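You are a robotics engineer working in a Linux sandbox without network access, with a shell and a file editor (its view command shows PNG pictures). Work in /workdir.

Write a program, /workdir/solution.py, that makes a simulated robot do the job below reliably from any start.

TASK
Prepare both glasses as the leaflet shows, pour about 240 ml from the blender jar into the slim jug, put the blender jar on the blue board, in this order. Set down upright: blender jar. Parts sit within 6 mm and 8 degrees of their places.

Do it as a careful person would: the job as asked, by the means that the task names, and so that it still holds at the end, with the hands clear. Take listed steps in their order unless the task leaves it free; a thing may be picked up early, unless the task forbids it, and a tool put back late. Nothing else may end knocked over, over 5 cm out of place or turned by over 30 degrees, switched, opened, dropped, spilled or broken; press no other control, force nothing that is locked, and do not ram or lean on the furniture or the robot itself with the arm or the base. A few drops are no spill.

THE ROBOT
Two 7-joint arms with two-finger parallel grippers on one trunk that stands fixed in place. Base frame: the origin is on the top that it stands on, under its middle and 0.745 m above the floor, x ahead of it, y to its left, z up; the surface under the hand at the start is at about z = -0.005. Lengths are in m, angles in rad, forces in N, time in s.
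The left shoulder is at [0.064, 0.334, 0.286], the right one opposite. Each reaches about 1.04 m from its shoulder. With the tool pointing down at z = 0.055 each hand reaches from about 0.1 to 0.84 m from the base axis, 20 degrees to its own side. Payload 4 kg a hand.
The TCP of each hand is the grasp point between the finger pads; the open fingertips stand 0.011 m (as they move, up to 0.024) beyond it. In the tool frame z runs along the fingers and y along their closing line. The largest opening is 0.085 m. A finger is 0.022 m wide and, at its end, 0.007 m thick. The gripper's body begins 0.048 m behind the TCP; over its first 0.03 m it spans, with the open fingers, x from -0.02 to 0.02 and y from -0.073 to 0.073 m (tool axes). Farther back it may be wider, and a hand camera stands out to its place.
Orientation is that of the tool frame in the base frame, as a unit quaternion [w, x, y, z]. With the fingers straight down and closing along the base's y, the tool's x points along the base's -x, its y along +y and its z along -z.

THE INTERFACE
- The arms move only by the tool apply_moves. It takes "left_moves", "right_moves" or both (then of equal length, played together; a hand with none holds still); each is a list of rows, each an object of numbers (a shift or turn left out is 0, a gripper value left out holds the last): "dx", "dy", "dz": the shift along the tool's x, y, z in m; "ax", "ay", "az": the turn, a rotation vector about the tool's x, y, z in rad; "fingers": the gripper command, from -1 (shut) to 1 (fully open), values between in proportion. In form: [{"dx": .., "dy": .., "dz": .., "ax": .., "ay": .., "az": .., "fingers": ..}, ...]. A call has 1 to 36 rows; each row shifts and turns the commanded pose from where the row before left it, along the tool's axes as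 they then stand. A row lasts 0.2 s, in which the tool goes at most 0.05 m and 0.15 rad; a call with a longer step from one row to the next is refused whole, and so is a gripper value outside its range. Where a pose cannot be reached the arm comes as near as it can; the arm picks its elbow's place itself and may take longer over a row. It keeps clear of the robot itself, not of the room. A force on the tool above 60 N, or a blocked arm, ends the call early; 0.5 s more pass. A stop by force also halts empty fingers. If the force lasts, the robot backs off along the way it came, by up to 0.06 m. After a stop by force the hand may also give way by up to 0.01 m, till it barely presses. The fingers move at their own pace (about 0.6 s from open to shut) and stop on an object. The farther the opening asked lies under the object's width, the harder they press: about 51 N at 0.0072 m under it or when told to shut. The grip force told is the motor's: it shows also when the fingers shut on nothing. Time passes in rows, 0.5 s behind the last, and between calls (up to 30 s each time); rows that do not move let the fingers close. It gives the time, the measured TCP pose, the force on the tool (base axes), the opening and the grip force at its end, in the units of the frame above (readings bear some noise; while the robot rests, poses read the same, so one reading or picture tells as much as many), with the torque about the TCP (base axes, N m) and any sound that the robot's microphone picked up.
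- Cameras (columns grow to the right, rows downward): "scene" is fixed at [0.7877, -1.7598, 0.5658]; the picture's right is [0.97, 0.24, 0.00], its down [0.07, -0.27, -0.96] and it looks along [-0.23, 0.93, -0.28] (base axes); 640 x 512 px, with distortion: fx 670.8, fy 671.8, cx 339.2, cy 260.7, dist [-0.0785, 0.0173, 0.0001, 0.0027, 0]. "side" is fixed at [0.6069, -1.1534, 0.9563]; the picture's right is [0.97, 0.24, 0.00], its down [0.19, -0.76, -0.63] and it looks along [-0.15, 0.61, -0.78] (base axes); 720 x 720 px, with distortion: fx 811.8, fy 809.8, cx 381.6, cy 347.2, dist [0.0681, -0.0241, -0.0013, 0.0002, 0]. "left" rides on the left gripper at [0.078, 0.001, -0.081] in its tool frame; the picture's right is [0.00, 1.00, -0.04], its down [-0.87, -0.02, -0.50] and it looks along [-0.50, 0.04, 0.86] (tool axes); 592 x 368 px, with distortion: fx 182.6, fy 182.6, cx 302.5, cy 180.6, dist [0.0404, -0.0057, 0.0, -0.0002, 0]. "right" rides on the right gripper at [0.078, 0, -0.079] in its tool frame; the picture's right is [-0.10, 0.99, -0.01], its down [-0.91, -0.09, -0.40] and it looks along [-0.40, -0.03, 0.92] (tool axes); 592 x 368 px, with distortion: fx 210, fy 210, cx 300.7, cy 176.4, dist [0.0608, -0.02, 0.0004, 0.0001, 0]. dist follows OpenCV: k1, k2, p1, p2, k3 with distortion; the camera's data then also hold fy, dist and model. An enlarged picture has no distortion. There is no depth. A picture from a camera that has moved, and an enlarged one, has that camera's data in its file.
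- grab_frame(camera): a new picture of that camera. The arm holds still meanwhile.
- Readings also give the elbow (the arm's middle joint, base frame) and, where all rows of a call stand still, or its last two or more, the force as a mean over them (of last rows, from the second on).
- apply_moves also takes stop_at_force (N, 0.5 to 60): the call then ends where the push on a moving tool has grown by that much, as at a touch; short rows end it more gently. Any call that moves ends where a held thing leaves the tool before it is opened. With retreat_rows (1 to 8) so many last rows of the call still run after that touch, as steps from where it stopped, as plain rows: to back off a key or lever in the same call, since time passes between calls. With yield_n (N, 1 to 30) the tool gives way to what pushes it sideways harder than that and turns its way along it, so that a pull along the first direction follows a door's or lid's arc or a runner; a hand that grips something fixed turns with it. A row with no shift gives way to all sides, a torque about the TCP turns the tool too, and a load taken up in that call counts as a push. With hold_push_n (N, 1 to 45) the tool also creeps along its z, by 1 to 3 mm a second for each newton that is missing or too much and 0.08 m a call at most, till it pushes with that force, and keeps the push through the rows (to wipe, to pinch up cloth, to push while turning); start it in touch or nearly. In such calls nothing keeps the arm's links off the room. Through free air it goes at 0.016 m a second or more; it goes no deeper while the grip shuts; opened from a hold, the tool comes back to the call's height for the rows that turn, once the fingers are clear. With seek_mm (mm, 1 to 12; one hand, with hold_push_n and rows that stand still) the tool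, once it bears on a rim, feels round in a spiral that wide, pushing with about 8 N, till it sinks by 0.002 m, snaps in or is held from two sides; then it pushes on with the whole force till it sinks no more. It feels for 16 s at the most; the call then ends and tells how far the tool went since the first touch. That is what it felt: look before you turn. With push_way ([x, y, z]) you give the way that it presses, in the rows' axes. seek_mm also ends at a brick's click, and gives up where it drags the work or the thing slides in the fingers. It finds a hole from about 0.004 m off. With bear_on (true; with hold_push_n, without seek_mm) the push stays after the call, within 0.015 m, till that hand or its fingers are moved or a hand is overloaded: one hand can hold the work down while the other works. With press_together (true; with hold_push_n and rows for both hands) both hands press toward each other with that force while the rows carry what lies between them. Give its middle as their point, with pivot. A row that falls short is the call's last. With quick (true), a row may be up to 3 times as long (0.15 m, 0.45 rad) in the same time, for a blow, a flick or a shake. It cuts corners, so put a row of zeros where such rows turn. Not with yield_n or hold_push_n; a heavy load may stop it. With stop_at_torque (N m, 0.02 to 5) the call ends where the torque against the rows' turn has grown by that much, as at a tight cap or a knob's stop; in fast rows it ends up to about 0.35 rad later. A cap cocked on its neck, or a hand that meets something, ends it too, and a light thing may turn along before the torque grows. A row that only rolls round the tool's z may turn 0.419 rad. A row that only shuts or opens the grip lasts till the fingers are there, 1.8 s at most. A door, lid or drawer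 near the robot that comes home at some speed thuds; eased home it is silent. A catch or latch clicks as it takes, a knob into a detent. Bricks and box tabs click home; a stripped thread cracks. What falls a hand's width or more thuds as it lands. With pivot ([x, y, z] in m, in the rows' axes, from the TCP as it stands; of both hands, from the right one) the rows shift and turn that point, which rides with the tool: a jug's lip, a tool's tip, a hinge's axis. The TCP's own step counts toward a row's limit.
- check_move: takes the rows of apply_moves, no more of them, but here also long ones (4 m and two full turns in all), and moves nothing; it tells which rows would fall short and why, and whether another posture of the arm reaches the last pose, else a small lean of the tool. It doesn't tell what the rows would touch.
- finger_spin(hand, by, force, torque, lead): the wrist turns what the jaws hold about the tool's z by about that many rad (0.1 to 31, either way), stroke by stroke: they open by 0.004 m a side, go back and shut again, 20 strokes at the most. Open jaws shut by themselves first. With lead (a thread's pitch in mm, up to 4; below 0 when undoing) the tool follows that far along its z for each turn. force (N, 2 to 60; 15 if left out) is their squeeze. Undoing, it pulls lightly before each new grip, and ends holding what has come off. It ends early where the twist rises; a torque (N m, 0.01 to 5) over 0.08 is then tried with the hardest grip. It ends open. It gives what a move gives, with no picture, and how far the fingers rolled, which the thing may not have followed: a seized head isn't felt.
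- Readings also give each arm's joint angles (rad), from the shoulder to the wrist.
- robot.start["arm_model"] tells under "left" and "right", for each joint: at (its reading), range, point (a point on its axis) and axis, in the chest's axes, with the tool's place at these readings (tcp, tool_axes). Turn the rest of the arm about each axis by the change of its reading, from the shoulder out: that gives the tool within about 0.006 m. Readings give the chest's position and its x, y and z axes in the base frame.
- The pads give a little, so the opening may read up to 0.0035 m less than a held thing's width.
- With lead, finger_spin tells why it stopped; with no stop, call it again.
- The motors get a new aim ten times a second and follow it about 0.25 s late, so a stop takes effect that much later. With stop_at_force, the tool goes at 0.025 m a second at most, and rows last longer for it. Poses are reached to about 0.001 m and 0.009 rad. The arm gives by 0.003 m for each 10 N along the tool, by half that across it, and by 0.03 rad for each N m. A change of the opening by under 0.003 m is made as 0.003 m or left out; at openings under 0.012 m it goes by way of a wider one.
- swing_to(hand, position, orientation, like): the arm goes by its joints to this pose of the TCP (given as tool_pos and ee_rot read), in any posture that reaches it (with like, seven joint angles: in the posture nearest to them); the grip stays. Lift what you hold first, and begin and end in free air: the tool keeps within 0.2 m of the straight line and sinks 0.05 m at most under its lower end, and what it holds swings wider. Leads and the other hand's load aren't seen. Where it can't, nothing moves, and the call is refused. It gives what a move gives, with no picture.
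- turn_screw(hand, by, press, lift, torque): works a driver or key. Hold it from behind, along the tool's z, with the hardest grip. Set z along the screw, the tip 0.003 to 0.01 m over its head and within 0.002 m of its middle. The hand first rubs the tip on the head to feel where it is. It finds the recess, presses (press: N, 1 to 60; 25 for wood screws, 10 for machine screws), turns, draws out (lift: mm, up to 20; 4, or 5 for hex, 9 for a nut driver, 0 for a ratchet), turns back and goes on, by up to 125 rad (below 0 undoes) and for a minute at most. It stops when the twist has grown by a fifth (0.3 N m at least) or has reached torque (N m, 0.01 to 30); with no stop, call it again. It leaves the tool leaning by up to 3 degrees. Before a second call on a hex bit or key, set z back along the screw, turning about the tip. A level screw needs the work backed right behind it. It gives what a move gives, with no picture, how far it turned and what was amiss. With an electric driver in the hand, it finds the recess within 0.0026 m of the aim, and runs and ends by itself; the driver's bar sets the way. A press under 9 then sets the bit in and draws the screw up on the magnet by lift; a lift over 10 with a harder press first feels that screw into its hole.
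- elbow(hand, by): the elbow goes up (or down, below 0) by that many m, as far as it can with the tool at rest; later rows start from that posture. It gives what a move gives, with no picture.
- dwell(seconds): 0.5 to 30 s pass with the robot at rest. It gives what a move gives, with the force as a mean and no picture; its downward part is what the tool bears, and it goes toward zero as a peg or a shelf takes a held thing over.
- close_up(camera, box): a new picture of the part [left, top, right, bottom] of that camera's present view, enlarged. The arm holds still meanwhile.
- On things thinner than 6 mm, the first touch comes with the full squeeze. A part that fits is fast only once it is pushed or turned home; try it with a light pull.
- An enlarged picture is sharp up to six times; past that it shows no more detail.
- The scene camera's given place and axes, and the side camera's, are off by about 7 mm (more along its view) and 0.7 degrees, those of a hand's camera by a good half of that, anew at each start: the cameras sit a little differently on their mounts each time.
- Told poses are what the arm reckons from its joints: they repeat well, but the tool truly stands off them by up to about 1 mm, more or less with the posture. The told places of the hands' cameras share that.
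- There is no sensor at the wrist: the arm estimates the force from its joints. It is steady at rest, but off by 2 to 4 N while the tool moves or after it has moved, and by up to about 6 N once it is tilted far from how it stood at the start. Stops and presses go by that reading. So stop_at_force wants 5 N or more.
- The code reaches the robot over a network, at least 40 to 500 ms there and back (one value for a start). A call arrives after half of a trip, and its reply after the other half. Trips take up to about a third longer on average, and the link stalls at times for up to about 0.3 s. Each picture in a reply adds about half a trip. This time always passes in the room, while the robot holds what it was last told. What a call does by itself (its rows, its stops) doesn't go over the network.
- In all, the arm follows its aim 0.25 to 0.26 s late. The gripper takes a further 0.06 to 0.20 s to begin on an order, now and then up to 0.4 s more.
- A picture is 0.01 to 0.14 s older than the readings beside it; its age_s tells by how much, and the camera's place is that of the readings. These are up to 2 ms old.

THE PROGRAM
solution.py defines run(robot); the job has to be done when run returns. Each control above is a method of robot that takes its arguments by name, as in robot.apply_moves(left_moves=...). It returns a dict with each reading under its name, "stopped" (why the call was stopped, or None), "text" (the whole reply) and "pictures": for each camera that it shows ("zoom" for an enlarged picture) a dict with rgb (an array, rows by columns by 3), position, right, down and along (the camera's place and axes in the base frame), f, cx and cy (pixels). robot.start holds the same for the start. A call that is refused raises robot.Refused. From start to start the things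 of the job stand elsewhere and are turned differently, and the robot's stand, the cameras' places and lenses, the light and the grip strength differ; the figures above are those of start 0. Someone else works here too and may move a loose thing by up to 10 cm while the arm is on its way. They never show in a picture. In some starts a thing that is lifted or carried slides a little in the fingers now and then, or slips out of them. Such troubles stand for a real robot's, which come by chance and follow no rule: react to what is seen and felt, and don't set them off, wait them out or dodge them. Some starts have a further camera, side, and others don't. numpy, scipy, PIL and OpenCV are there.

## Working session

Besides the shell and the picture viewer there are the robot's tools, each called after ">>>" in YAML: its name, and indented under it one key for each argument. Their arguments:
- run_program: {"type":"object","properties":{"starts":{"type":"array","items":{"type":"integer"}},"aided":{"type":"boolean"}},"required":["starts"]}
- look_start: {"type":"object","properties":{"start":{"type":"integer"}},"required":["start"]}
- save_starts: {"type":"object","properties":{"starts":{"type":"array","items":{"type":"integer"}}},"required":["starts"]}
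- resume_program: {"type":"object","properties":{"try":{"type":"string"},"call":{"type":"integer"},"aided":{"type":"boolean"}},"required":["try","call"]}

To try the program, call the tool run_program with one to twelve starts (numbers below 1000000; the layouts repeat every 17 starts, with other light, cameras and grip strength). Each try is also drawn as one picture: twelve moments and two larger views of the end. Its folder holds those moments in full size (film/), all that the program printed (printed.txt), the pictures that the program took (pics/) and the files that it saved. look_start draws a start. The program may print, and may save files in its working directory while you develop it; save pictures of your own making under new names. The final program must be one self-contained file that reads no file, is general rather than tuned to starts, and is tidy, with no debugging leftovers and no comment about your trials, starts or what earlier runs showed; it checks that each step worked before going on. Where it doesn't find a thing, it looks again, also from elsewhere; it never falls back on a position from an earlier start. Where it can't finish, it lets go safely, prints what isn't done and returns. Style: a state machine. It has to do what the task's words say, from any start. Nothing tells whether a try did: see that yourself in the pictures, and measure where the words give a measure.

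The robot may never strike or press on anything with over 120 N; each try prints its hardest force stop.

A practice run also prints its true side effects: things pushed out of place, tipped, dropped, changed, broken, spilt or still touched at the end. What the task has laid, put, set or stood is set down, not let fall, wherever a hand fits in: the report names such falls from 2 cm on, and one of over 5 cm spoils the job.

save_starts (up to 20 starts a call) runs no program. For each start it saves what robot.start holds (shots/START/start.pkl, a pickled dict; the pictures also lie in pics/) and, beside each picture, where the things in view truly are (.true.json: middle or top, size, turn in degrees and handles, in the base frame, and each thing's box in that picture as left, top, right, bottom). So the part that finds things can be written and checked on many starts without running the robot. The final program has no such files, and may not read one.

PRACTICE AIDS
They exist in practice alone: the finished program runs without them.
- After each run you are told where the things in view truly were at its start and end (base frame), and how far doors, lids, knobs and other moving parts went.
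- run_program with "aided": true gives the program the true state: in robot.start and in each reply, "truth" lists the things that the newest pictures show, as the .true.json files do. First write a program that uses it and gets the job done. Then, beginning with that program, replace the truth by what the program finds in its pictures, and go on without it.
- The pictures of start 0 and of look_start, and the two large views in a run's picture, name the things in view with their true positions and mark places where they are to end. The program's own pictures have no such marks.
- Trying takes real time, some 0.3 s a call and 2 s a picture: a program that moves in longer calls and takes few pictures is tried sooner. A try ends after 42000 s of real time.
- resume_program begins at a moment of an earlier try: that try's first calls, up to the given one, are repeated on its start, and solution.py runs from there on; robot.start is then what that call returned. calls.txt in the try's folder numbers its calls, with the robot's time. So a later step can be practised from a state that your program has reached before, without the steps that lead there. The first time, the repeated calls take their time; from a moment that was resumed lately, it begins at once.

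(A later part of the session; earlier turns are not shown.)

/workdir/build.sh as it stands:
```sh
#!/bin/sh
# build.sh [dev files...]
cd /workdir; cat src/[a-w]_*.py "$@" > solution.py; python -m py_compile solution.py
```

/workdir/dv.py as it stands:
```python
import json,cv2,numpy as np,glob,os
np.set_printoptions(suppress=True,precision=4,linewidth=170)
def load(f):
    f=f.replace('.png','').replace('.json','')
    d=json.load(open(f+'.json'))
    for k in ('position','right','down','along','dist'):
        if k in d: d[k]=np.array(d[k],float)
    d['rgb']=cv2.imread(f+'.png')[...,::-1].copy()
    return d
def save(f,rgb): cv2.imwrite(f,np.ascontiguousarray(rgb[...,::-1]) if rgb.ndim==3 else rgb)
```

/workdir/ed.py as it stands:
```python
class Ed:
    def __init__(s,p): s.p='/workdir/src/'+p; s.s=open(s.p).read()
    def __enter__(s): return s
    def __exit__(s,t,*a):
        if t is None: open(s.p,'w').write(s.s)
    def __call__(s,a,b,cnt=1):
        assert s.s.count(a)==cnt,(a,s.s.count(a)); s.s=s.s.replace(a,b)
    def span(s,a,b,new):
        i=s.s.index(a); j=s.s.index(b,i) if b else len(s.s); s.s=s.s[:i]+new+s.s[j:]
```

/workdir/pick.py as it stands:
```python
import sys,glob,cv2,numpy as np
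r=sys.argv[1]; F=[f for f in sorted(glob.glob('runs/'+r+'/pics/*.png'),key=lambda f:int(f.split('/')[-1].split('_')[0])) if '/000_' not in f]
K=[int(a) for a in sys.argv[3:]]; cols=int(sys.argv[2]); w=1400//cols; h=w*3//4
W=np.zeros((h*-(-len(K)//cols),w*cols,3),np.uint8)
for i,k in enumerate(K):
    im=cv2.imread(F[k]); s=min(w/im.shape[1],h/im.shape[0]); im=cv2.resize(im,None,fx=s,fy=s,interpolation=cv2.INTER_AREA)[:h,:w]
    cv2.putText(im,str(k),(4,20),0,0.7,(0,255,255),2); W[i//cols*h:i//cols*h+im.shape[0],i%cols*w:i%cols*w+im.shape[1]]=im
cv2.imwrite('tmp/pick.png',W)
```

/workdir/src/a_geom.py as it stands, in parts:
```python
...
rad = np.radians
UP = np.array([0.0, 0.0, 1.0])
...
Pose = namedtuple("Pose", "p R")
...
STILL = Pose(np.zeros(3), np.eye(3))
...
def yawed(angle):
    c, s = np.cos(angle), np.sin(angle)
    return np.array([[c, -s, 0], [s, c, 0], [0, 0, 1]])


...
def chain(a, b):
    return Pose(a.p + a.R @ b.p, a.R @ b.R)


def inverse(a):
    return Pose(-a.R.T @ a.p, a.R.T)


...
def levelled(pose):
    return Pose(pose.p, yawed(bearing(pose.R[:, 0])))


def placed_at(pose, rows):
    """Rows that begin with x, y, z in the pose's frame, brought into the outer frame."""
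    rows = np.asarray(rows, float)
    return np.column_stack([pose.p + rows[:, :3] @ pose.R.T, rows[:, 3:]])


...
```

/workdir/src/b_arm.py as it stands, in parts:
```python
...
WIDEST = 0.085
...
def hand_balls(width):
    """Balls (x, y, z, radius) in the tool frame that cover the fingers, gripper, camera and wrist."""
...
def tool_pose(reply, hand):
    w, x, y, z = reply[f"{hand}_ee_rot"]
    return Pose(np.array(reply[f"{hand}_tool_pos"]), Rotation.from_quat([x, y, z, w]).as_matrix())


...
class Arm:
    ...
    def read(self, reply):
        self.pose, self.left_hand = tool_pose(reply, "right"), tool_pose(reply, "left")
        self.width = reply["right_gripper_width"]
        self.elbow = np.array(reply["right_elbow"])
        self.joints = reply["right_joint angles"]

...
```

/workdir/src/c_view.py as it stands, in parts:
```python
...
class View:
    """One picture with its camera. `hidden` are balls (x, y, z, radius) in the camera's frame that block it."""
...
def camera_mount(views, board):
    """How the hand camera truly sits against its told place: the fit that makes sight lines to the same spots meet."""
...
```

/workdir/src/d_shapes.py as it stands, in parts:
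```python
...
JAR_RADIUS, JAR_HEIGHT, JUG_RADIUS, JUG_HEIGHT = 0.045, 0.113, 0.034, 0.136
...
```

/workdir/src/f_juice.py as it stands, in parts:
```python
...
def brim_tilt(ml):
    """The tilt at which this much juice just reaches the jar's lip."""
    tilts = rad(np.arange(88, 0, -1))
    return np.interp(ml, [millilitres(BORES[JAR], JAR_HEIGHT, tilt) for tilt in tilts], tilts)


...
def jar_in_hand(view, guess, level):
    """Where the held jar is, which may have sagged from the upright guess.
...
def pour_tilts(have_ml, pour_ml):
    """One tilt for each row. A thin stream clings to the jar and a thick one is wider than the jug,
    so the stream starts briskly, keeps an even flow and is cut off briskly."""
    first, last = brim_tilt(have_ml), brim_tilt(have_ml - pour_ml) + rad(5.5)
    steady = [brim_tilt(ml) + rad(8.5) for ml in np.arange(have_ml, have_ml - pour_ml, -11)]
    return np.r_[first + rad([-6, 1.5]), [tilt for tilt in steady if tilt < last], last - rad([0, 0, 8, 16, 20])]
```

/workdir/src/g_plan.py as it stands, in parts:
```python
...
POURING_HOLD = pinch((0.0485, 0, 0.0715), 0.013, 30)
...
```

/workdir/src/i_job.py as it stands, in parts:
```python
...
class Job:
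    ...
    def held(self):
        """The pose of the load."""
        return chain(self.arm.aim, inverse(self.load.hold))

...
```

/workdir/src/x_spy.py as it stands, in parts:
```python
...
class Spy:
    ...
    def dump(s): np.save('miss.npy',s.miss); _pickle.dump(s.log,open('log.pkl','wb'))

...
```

```bash
cd /workdir && cat > t74.py <<'E'
from lab import *
ZL={(310+i)%17:z for i,z in enumerate((-2,0,-3,1,2,-1,4,6,3,1,3,-4,4,1,-4,-1,-2))}
out=[]
for r in sorted(glob.glob('runs/05[345]_*'))+[r for r in sorted(glob.glob('runs/048_*')) if '301' not in r]:
    s=int(r.split('start')[1]); st=pickle.load(open('shots/%d/start.pkl'%s,'rb'))
    F=sorted(glob.glob(r+'/pics/*.png'),key=lambda f:int(f.split('/')[-1].split('_')[0])); F=[f for f in F if '/000_' not in f and 'scene' not in f]
    place=chain(inverse(tool_pose(st,'right')),View(st['pictures']['right']).told)
    b=hand_balls(WIDEST)+(0,0,0,0.004); hid=placed_at(inverse(place),b[b[:,2]>-0.085]); z=ZL[s%17]/1000+0.0062
    mount=camera_mount([View(load(f),STILL,hid) for f in F[1:9]],Pose(np.array([0.46,-0.57,z]),yawed(rad(-47))))
    R=[f for f in F if 'right' in f][-2:]
    ml=int([w for w in open(r+'/printed.txt').read().split('jug')[-1].split() if w.isdigit()][0])
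    out.append((s,ml,tuple(place),tuple(mount),R))
pickle.dump(out,open('tmp/held.pkl','wb'))
E
cat > t75.py <<'E'
from lab import *
print([round(np.degrees(brim_tilt(m)),1) for m in (30,40,50,60,290)])
for s,ml,place,mount,R in sorted(pickle.load(open('tmp/held.pkl','rb')),key=lambda a:a[1]):
    o=[]
    for f in R:
        v=View(load(f),Pose(*mount)); nom=chain(chain(v.told,inverse(Pose(*place))),inverse(POURING_HOLD))
        jar,sc=jar_in_hand(v,levelled(nom),0.0898); rel=chain(inverse(nom),jar); m=rel.p+JAR_HEIGHT*(rel.R[:,2]-UP)
        o.append('hand %4.1f sag %5.1f rim %5.1f %4.1f %5.1f sc %.2f'%(np.degrees(np.arcsin(-nom.R[2,0])),np.degrees(np.arcsin(rel.R[2,0])),*m*1e3,sc))
    print('%6d'%s,ml,'f%3.0f'%v.focal[0],' | '.join(o),flush=True)
E
timeout 400 python t74.py; timeout 170 python t75.py
```

```text
[np.float64(74.3), np.float64(71.9), np.float64(69.8), np.float64(67.8), np.float64(29.6)]
   337 230 f197 hand -0.1 sag   6.1 rim  -1.6  0.4  -4.6 sc 0.44 | hand  6.1 sag   7.4 rim  -2.2  0.4  -5.5 sc 0.32
   300 238 f196 hand -0.1 sag   5.3 rim  -0.6  0.5  -5.7 sc 0.45 | hand  5.5 sag   6.2 rim  -1.1  0.6  -6.3 sc 0.36
   307 238 f228 hand  0.1 sag   1.0 rim   1.0  0.5  -0.8 sc 0.40 | hand  1.2 sag   1.3 rim   1.1  0.7  -1.3 sc 0.33
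   315 239 f216 hand -0.1 sag   0.5 rim  -0.4  1.2   1.4 sc 0.38 | hand  0.2 sag   0.4 rim  -0.4  1.2   1.4 sc 0.30
   333 239 f223 hand -0.0 sag  -0.4 rim   0.3  0.1   0.8 sc 0.47 | hand -0.5 sag   4.9 rim  -1.3 -0.1  -4.3 sc 0.44
   312 240 f236 hand -0.0 sag  -0.3 rim   0.6  0.2  -0.8 sc 0.32 | hand -0.0 sag  -0.1 rim   0.4  0.2  -0.9 sc 0.34
   320 240 f208 hand  0.1 sag   4.4 rim  -1.3  1.9  -5.0 sc 0.43 | hand  4.6 sag   4.2 rim  -1.1  1.5  -5.8 sc 0.37
613377 240 f218 hand -0.1 sag  -0.0 rim  -0.5  0.2  -0.0 sc 0.40 | hand  0.3 sag   0.4 rim  -0.5  0.2  -0.4 sc 0.38
 77215 240 f214 hand -0.4 sag   3.2 rim  -2.2  0.4  -3.1 sc 0.46 | hand  3.2 sag   5.2 rim  -2.4  0.7  -4.9 sc 0.36
   311 241 f206 hand  0.1 sag   2.8 rim  -0.8  0.5  -3.9 sc 0.42 | hand  2.9 sag   4.6 rim  -1.2  0.6  -5.4 sc 0.35
   329 241 f243 hand -0.2 sag   1.1 rim   1.6  1.0  -0.8 sc 0.43 | hand  0.5 sag   0.7 rim   1.8  1.0  -1.2 sc 0.38
   336 241 f217 hand  0.0 sag   0.4 rim  -0.9 -0.1  -0.4 sc 0.33 | hand  0.1 sag  -0.2 rim  -0.5  0.3  -0.8 sc 0.36
   320 242 f208 hand -0.2 sag   1.2 rim   0.3  0.5  -1.9 sc 0.36 | hand  1.3 sag   1.2 rim   0.5  0.2  -2.5 sc 0.36
   321 242 f208 hand  0.2 sag  -0.7 rim   2.1  0.4   0.8 sc 0.37 | hand -0.8 sag  -0.5 rim   1.9  1.1   0.6 sc 0.39
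   323 242 f217 hand -0.1 sag   2.0 rim   0.4  0.7  -2.4 sc 0.45 | hand  1.9 sag   2.3 rim   0.2  1.1  -2.7 sc 0.41
   324 242 f199 hand  0.1 sag  -0.2 rim   1.7  0.4   1.0 sc 0.42 | hand -0.4 sag  -0.0 rim   1.7  0.6   0.8 sc 0.40
908142 242 f239 hand  0.1 sag  -0.7 rim   0.9  0.7  -0.4 sc 0.38 | hand -0.8 sag  -0.4 rim   0.7  0.8  -0.8 sc 0.44
   303 242 f176 hand -0.1 sag  -0.4 rim   0.9  0.4  -0.1 sc 0.47 | hand -0.5 sag   4.6 rim  -1.0  0.3  -6.4 sc 0.47
   304 242 f215 hand -0.2 sag  -0.0 rim  -1.2  0.9   0.8 sc 0.43 | hand -0.0 sag   0.2 rim  -1.5  1.1   0.6 sc 0.40
   314 243 f216 hand -0.2 sag   0.2 rim  -0.3  0.7   0.0 sc 0.39 | hand  0.0 sag   0.2 rim  -0.3  0.7  -0.2 sc 0.39
   325 243 f205 hand -0.2 sag  -0.2 rim  -1.2  0.1  -0.7 sc 0.38 | hand -0.2 sag  -0.5 rim  -0.9  0.7  -0.5 sc 0.35
   305 243 f190 hand -0.3 sag  -0.4 rim  -0.0  0.5   0.1 sc 0.50 | hand -0.7 sag  -0.3 rim  -0.0  0.4  -0.1 sc 0.39
   308 243 f207 hand  0.0 sag  -0.6 rim   1.7  0.3   1.3 sc 0.42 | hand -0.3 sag  -0.1 rim   1.5  0.4   1.0 sc 0.47
   313 244 f218 hand -0.2 sag  -1.2 rim   1.3  0.8  -0.1 sc 0.36 | hand -1.1 sag   4.2 rim  -0.7  0.7  -4.4 sc 0.44
   326 244 f225 hand -0.1 sag   0.7 rim   1.1 -0.3  -1.6 sc 0.37 | hand  0.9 sag   0.1 rim   1.2  0.3  -1.3 sc 0.39
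   310 245 f201 hand -0.1 sag  -0.8 rim   1.5 -0.1   0.6 sc 0.32 | hand -0.5 sag  -0.7 rim   1.5  0.4   0.5 sc 0.33
   316 245 f249 hand  0.1 sag  -0.8 rim   0.8  0.7   0.8 sc 0.46 | hand -1.4 sag  -0.7 rim   0.9  0.2   0.4 sc 0.37
   322 245 f204 hand -0.3 sag  -0.9 rim   0.8  0.9   0.4 sc 0.42 | hand -0.7 sag  -0.6 rim   0.8  0.9   0.2 sc 0.40
   302 245 f234 hand -0.1 sag  -0.9 rim   1.4  0.6  -0.0 sc 0.39 | hand -0.7 sag  -1.0 rim   1.3  0.3  -0.4 sc 0.35
   309 245 f178 hand -0.3 sag  -0.6 rim   1.0  0.4   0.1 sc 0.42 | hand -0.8 sag  -0.2 rim   0.8  0.9   0.0 sc 0.50
   318 246 f229 hand  0.2 sag   1.4 rim   0.1  0.5  -3.0 sc 0.43 | hand  1.6 sag   2.1 rim   0.1  0.6  -3.8 sc 0.40
  4471 246 f221 hand -0.1 sag  -1.1 rim   0.2  0.4   0.8 sc 0.33 | hand -1.1 sag  -0.7 rim  -0.0  0.7   0.8 sc 0.39
   306 246 f222 hand -0.2 sag  -0.9 rim   0.8  0.4   0.9 sc 0.34 | hand -1.0 sag  -0.6 rim   0.8  0.4   0.7 sc 0.38
   317 248 f220 hand -0.0 sag  -1.0 rim   0.6  0.4   0.2 sc 0.46 | hand -1.1 sag  -0.8 rim   0.5  0.6  -0.0 sc 0.43
   319 250 f216 hand -0.3 sag  -1.5 rim   1.2  0.7   1.0 sc 0.37 | hand -1.6 sag  -1.4 rim   1.4  0.6   0.0 sc 0.27
 12908 259 f223 hand  0.1 sag  -0.8 rim   1.2 -0.0   0.1 sc 0.40 | hand -0.6 sag  -0.8 rim   1.3  0.1   0.0 sc 0.38
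250003 261 f186 hand -0.1 sag  -1.2 rim  -0.0  0.3  -0.6 sc 0.37 | hand -1.4 sag  -0.9 rim  -0.0  0.3  -0.8 sc 0.39
```

```bash
cd /workdir; python - <<'E'
import glob,cv2,numpy as np
r='/workdir/runs/055_start337'
C=[l.split() for l in open(r+'/calls.txt')]
print(' '.join(f"{c[0]}:{c[3][0]}{float(c[1])-float(p[1]):.1f}" for p,c in zip(C[55:150],C[56:150])))
F=sorted(glob.glob(r+'/pics/*.png'),key=lambda f:int(f.split('/')[-1].split('_')[0])); F=[f for f in F if '/000_' not in f]
print([(i,f.split('/')[-1][4]) for i,f in enumerate(F) if i and f[-8:]!=F[i-1][-8:]])
E
```

```text
57:c0.3 58:a4.3 59:c0.2 60:c0.4 61:a3.6 62:c0.2 63:a5.8 64:c0.3 65:a2.9 66:a1.9 67:a2.0 68:a3.4 69:a5.1 70:a1.9 71:a1.7 72:a4.8 73:c0.2 74:c0.5 75:a3.6 76:c0.3 77:c0.4 78:a3.4 79:c0.2 80:a3.9 81:c0.2 82:a3.0 83:a1.7 84:a1.8 85:a3.3 86:a2.8 87:a1.8 88:a3.4 89:a2.7 90:a1.2 91:a1.7 92:a1.8 93:s4.4 94:a2.0 95:g0.3 96:a4.7 97:g0.2 98:a3.5 99:g0.2 100:a4.1 101:g0.2 102:a3.9 103:g0.2 104:a5.5 105:g0.3 106:a3.0 107:g0.3 108:a4.6 109:g0.3 110:a12.7 111:c0.2 112:c0.5 113:a3.3 114:c0.3 115:a3.9 116:c0.3 117:a2.9 118:a1.8 119:a2.1 120:a3.4 121:a2.3 122:a1.8 123:a3.3 124:a2.3 125:a1.2 126:a1.7 127:a1.5 128:s4.5 129:a1.9 130:g0.2 131:a4.7 132:g0.3 133:a3.4 134:g0.3 135:a4.1 136:g0.2 137:a3.9 138:g0.2 139:a5.5 140:g0.3 141:a3.0 142:g0.3 143:a4.7 144:g0.2 145:a12.9 146:c0.3 147:c0.4 148:a3.3 149:c0.2 150:a4.7
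[(1, 'r'), (10, 'z'), (30, 'r'), (38, 'z'), (42, 'r'), (50, 'z'), (101, 'r'), (103, 'z')]
```

```bash
cd /workdir && python pick.py 055_start337 4 26 28 29 30 38 40 41 50 52 53 54 55; sed -n 151,160p runs/055_start337/calls.txt | tr '\n' ';'; ls runs/055_start337/film; sed -n '87p;122p' runs/055_start337/calls.txt
```

```text
151 379.7 s close_up;152 382.6 s apply_moves;153 384.4 s apply_moves;154 386.5 s apply_moves;155 389.9 s apply_moves;156 395.4 s apply_moves;157 396.7 s apply_moves;158 398.5 s apply_moves;159 401.4 s apply_moves;160 401.6 s close_up;00_0s.png
01_26s.png
02_80s.png
03_111s.png
04_147s.png
05_185s.png
06_252s.png
07_318s.png
08_401s.png
09_504s.png
10_672s.png
11_803s.png
87 225.9 s apply_moves
122 309.9 s apply_moves
```

View /workdir/tmp/pick.png

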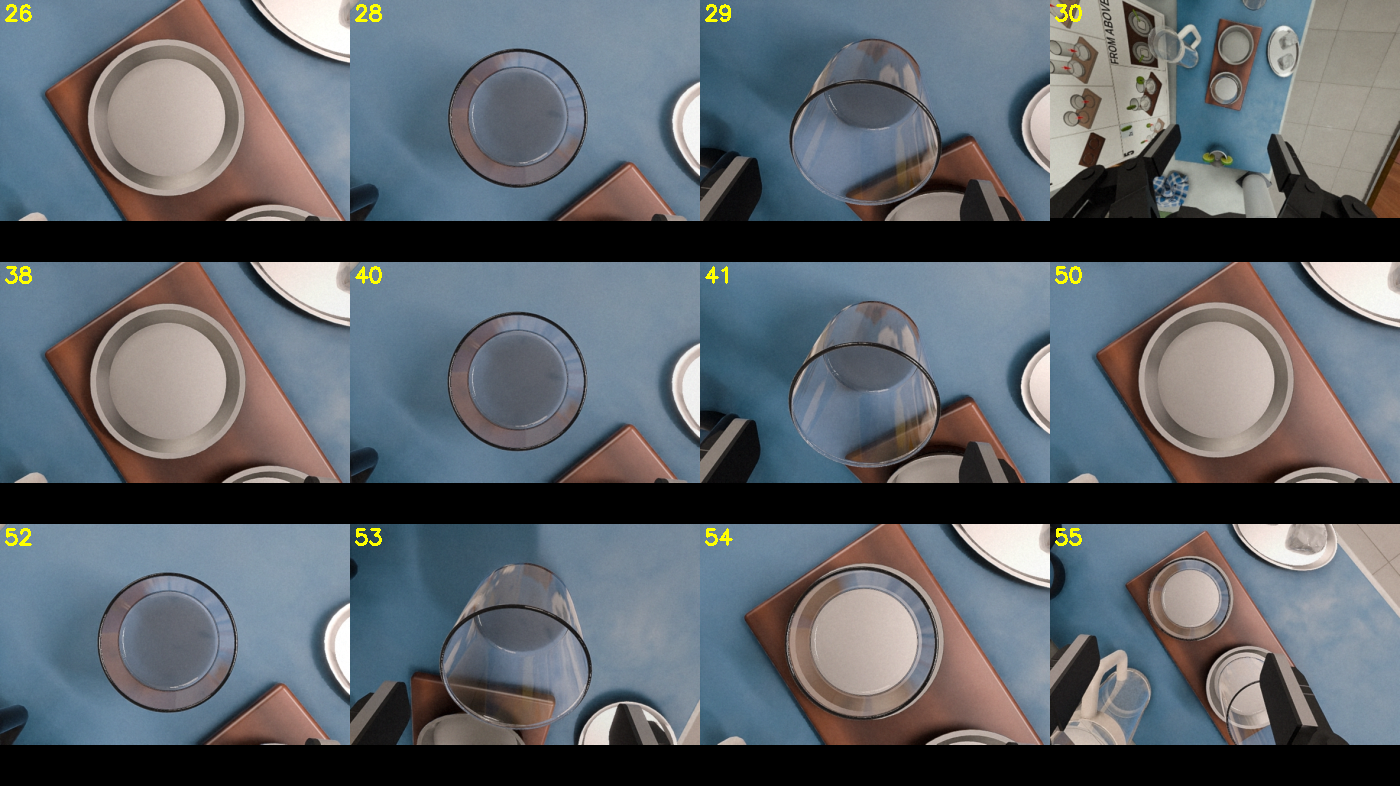

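```bash
cd /workdir; cat > solution.py <<'E'
import numpy as np
from scipy.spatial.transform import Rotation
def run(robot):
    r=robot.start
    def show(r): print(np.round(r['right_tool_pos'],4),np.round(r['right_ft_force'],1),r['right_gripper_width'],(r.get('stopped') or '')[:110])
    show(r); print(r['right_joint angles'])
    w,x,y,z=r['right_ee_rot']; R=Rotation.from_quat([x,y,z,w]).as_matrix(); d=R.T@[0,0,-0.002]; z0=r['right_tool_pos'][2]
    for k in range(3):
        n=max(int((r['right_tool_pos'][2]-(z0-0.044))/0.002),3)
        r=robot.apply_moves(right_moves=[dict(dx=d[0],dy=d[1],dz=d[2])]*n,stop_at_force=6); show(r)
        if k<2: robot.close_up(camera='scene',box=[230,220,470,420])
E
```

```text
(no output)
```

>>> resume_program:
  try: "055_start337"
  call: 85

```text
start 337: the program ran to its end; ended at 228 s after 5 calls; force stops 0; side effects: juice glass2 is still touched; picture: runs/058_start337/film.png
truly, at the start (base frame, m): teak glass stand middle [0.441, -0.569, 0.017], turned -57.0 degrees; steel glass saucer middle [0.298, -0.586, 0.018], turned -122.0 degrees; juice glass middle [0.382, -0.35, 0.048], turned 58.0 degrees; big ice cube middle [0.38, -0.732, 0.028], turned -107.0 degrees; lime wheel middle [0.231, -0.349, 0.044], turned -141.0 degrees; steel glass saucer middle [0.217, -0.464, 0.018], turned 75.0 degrees; juice glass middle [0.531, -0.746, 0.048], turned 65.0 degrees; big ice cube middle [0.341, -0.694, 0.028], turned 166.0 degrees; lime wheel middle [0.28, -0.309, 0.044], turned -141.0 degrees; blender jar middle [0.666, -0.669, 0.066], turned -132.0 degrees; slim jug middle [0.559, -0.518, 0.077], turned -96.0 degrees; blue board middle [0.427, -0.564, 0.003], turned -51.0 degrees; napkin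 middle [0.271, -0.055, 0.012], its own corners [[0.284, -0.108, -0.002], [0.195, -0.06, 0.02], [0.214, -0.062, 0.011], [0.364, -0.064, -0.002]], 29% lying open; small steel cup middle [0.256, -0.329, 0.029], turned -51.0 degrees
truly, at the end (base frame, m): teak glass stand middle [0.441, -0.57, 0.017], turned -57.0 degrees; steel glass saucer middle [0.474, -0.621, 0.03], turned -100.0 degrees; juice glass middle [0.408, -0.517, 0.064], turned 37.0 degrees; big ice cube middle [0.38, -0.732, 0.028], turned -107.0 degrees; lime wheel middle [0.231, -0.349, 0.044], turned -141.0 degrees; steel glass saucer middle [0.408, -0.517, 0.03], turned 53.0 degrees; juice glass middle [0.475, -0.622, 0.065], turned 59.0 degrees; big ice cube middle [0.341, -0.694, 0.028], turned 166.0 degrees; lime wheel middle [0.28, -0.309, 0.044], turned -141.0 degrees; blender jar middle [0.666, -0.669, 0.066], turned -132.0 degrees; slim jug middle [0.559, -0.518, 0.077], turned -96.0 degrees; blue board middle [0.427, -0.564, 0.003], turned -51.0 degrees; oval ice dish middle [0.364, -0.708, 0.015], turned 149.0 degrees; mango sweet middle [0.783, -0.593, 0.042], turned 130.0 degrees; juice leaflet middle [0.625, -0.312, 0.13], turned -48.0 degrees; mango sweet middle [0.812, -0.647, 0.054], turned 129.0 degrees
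truly, parts that move: yellow sweet box right front ear turns from 90 (shut) to 0 (open) degrees: -0 at the start, -0 to -0 on the way, -0 at the end
[ 0.4756 -0.6219  0.1253] [-1.2  2.  -0.7] 0.0721 
[-0.689, 0.656, -0.12, 1.55, 0.093, 0.942, -1.241]
[ 0.4763 -0.6219  0.1125] [0.1 0.9 1.9] 0.0721 stopped in row 10 (right hand): the force on the tool changed by as much as was asked; the commanded pose now 
[ 0.4762 -0.6222  0.1122] [-1.  -0.3 -0.2] 0.0721 stopped in row 4 (right hand): the force on the tool changed by as much as was asked; the commanded pose now l
[ 0.475  -0.6216  0.112 ] [-0.9  0.6  1.8] 0.0721 stopped in row 3 (right hand): the force on the tool changed by as much as was asked; the commanded pose now l
```

```bash
cd /workdir && grep -n "rad(5.5)\|-11)" src/f_juice.py; PYTHONPATH=. python - <<'E'
from ed import Ed
with Ed('f_juice.py') as e:
    e('brim_tilt(have_ml - pour_ml) + rad(5.5)','brim_tilt(have_ml - pour_ml) + rad(4.5)')
    e('have_ml - pour_ml, -11)]','have_ml - pour_ml, -10.75)]')
E
./build.sh; diff tmp/final_055.py solution.py; cp solution.py tmp/final_059.py
python - <<'E'
import sys; sys.path.insert(0,'/workdir')
from lab import *
for h in (286,290,293): t=np.degrees(pour_tilts(h,240)); print(h,len(t),np.round(t[:4],1),np.round(t[-8:],1))
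import random; random.seed(59); S={}
while len(S)<10:
    n=random.randrange(1000,1000000); S.setdefault(n%17,n)
print(list(S.values()),list(S))
E
```

```text
96:    first, last = brim_tilt(have_ml), brim_tilt(have_ml - pour_ml) + rad(5.5)
97:    steady = [brim_tilt(ml) + rad(8.5) for ml in np.arange(have_ml, have_ml - pour_ml, -11)]
757,758c757,758
<     first, last = brim_tilt(have_ml), brim_tilt(have_ml - pour_ml) + rad(5.5)
<     steady = [brim_tilt(ml) + rad(8.5) for ml in np.arange(have_ml, have_ml - pour_ml, -11)]
---
>     first, last = brim_tilt(have_ml), brim_tilt(have_ml - pour_ml) + rad(4.5)
>     steady = [brim_tilt(ml) + rad(8.5) for ml in np.arange(have_ml, have_ml - pour_ml, -10.75)]
286 28 [24.5 32.  39.  41.3] [70.6 72.4 74.3 75.1 75.1 67.1 59.1 55.1]
290 28 [23.6 31.1 38.1 40.5] [70.  71.7 73.6 74.3 74.3 66.3 58.3 54.3]
293 28 [23.  30.5 37.5 39.8] [69.5 71.2 73.1 73.7 73.7 65.7 57.7 53.7]
[236075, 89719, 978944, 683142, 992684, 143784, 889056, 315487, 750074, 972578] [13, 10, 16, 14, 3, 15, 7, 1, 0, 8]
```

```bash
cd /workdir && cmp solution.py tmp/final_059.py && echo same && wc -l solution.py && ls runs | tail -4
```

```text
same
1508 solution.py
055_start613377
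055_start77215
055_start908142
058_start337
```

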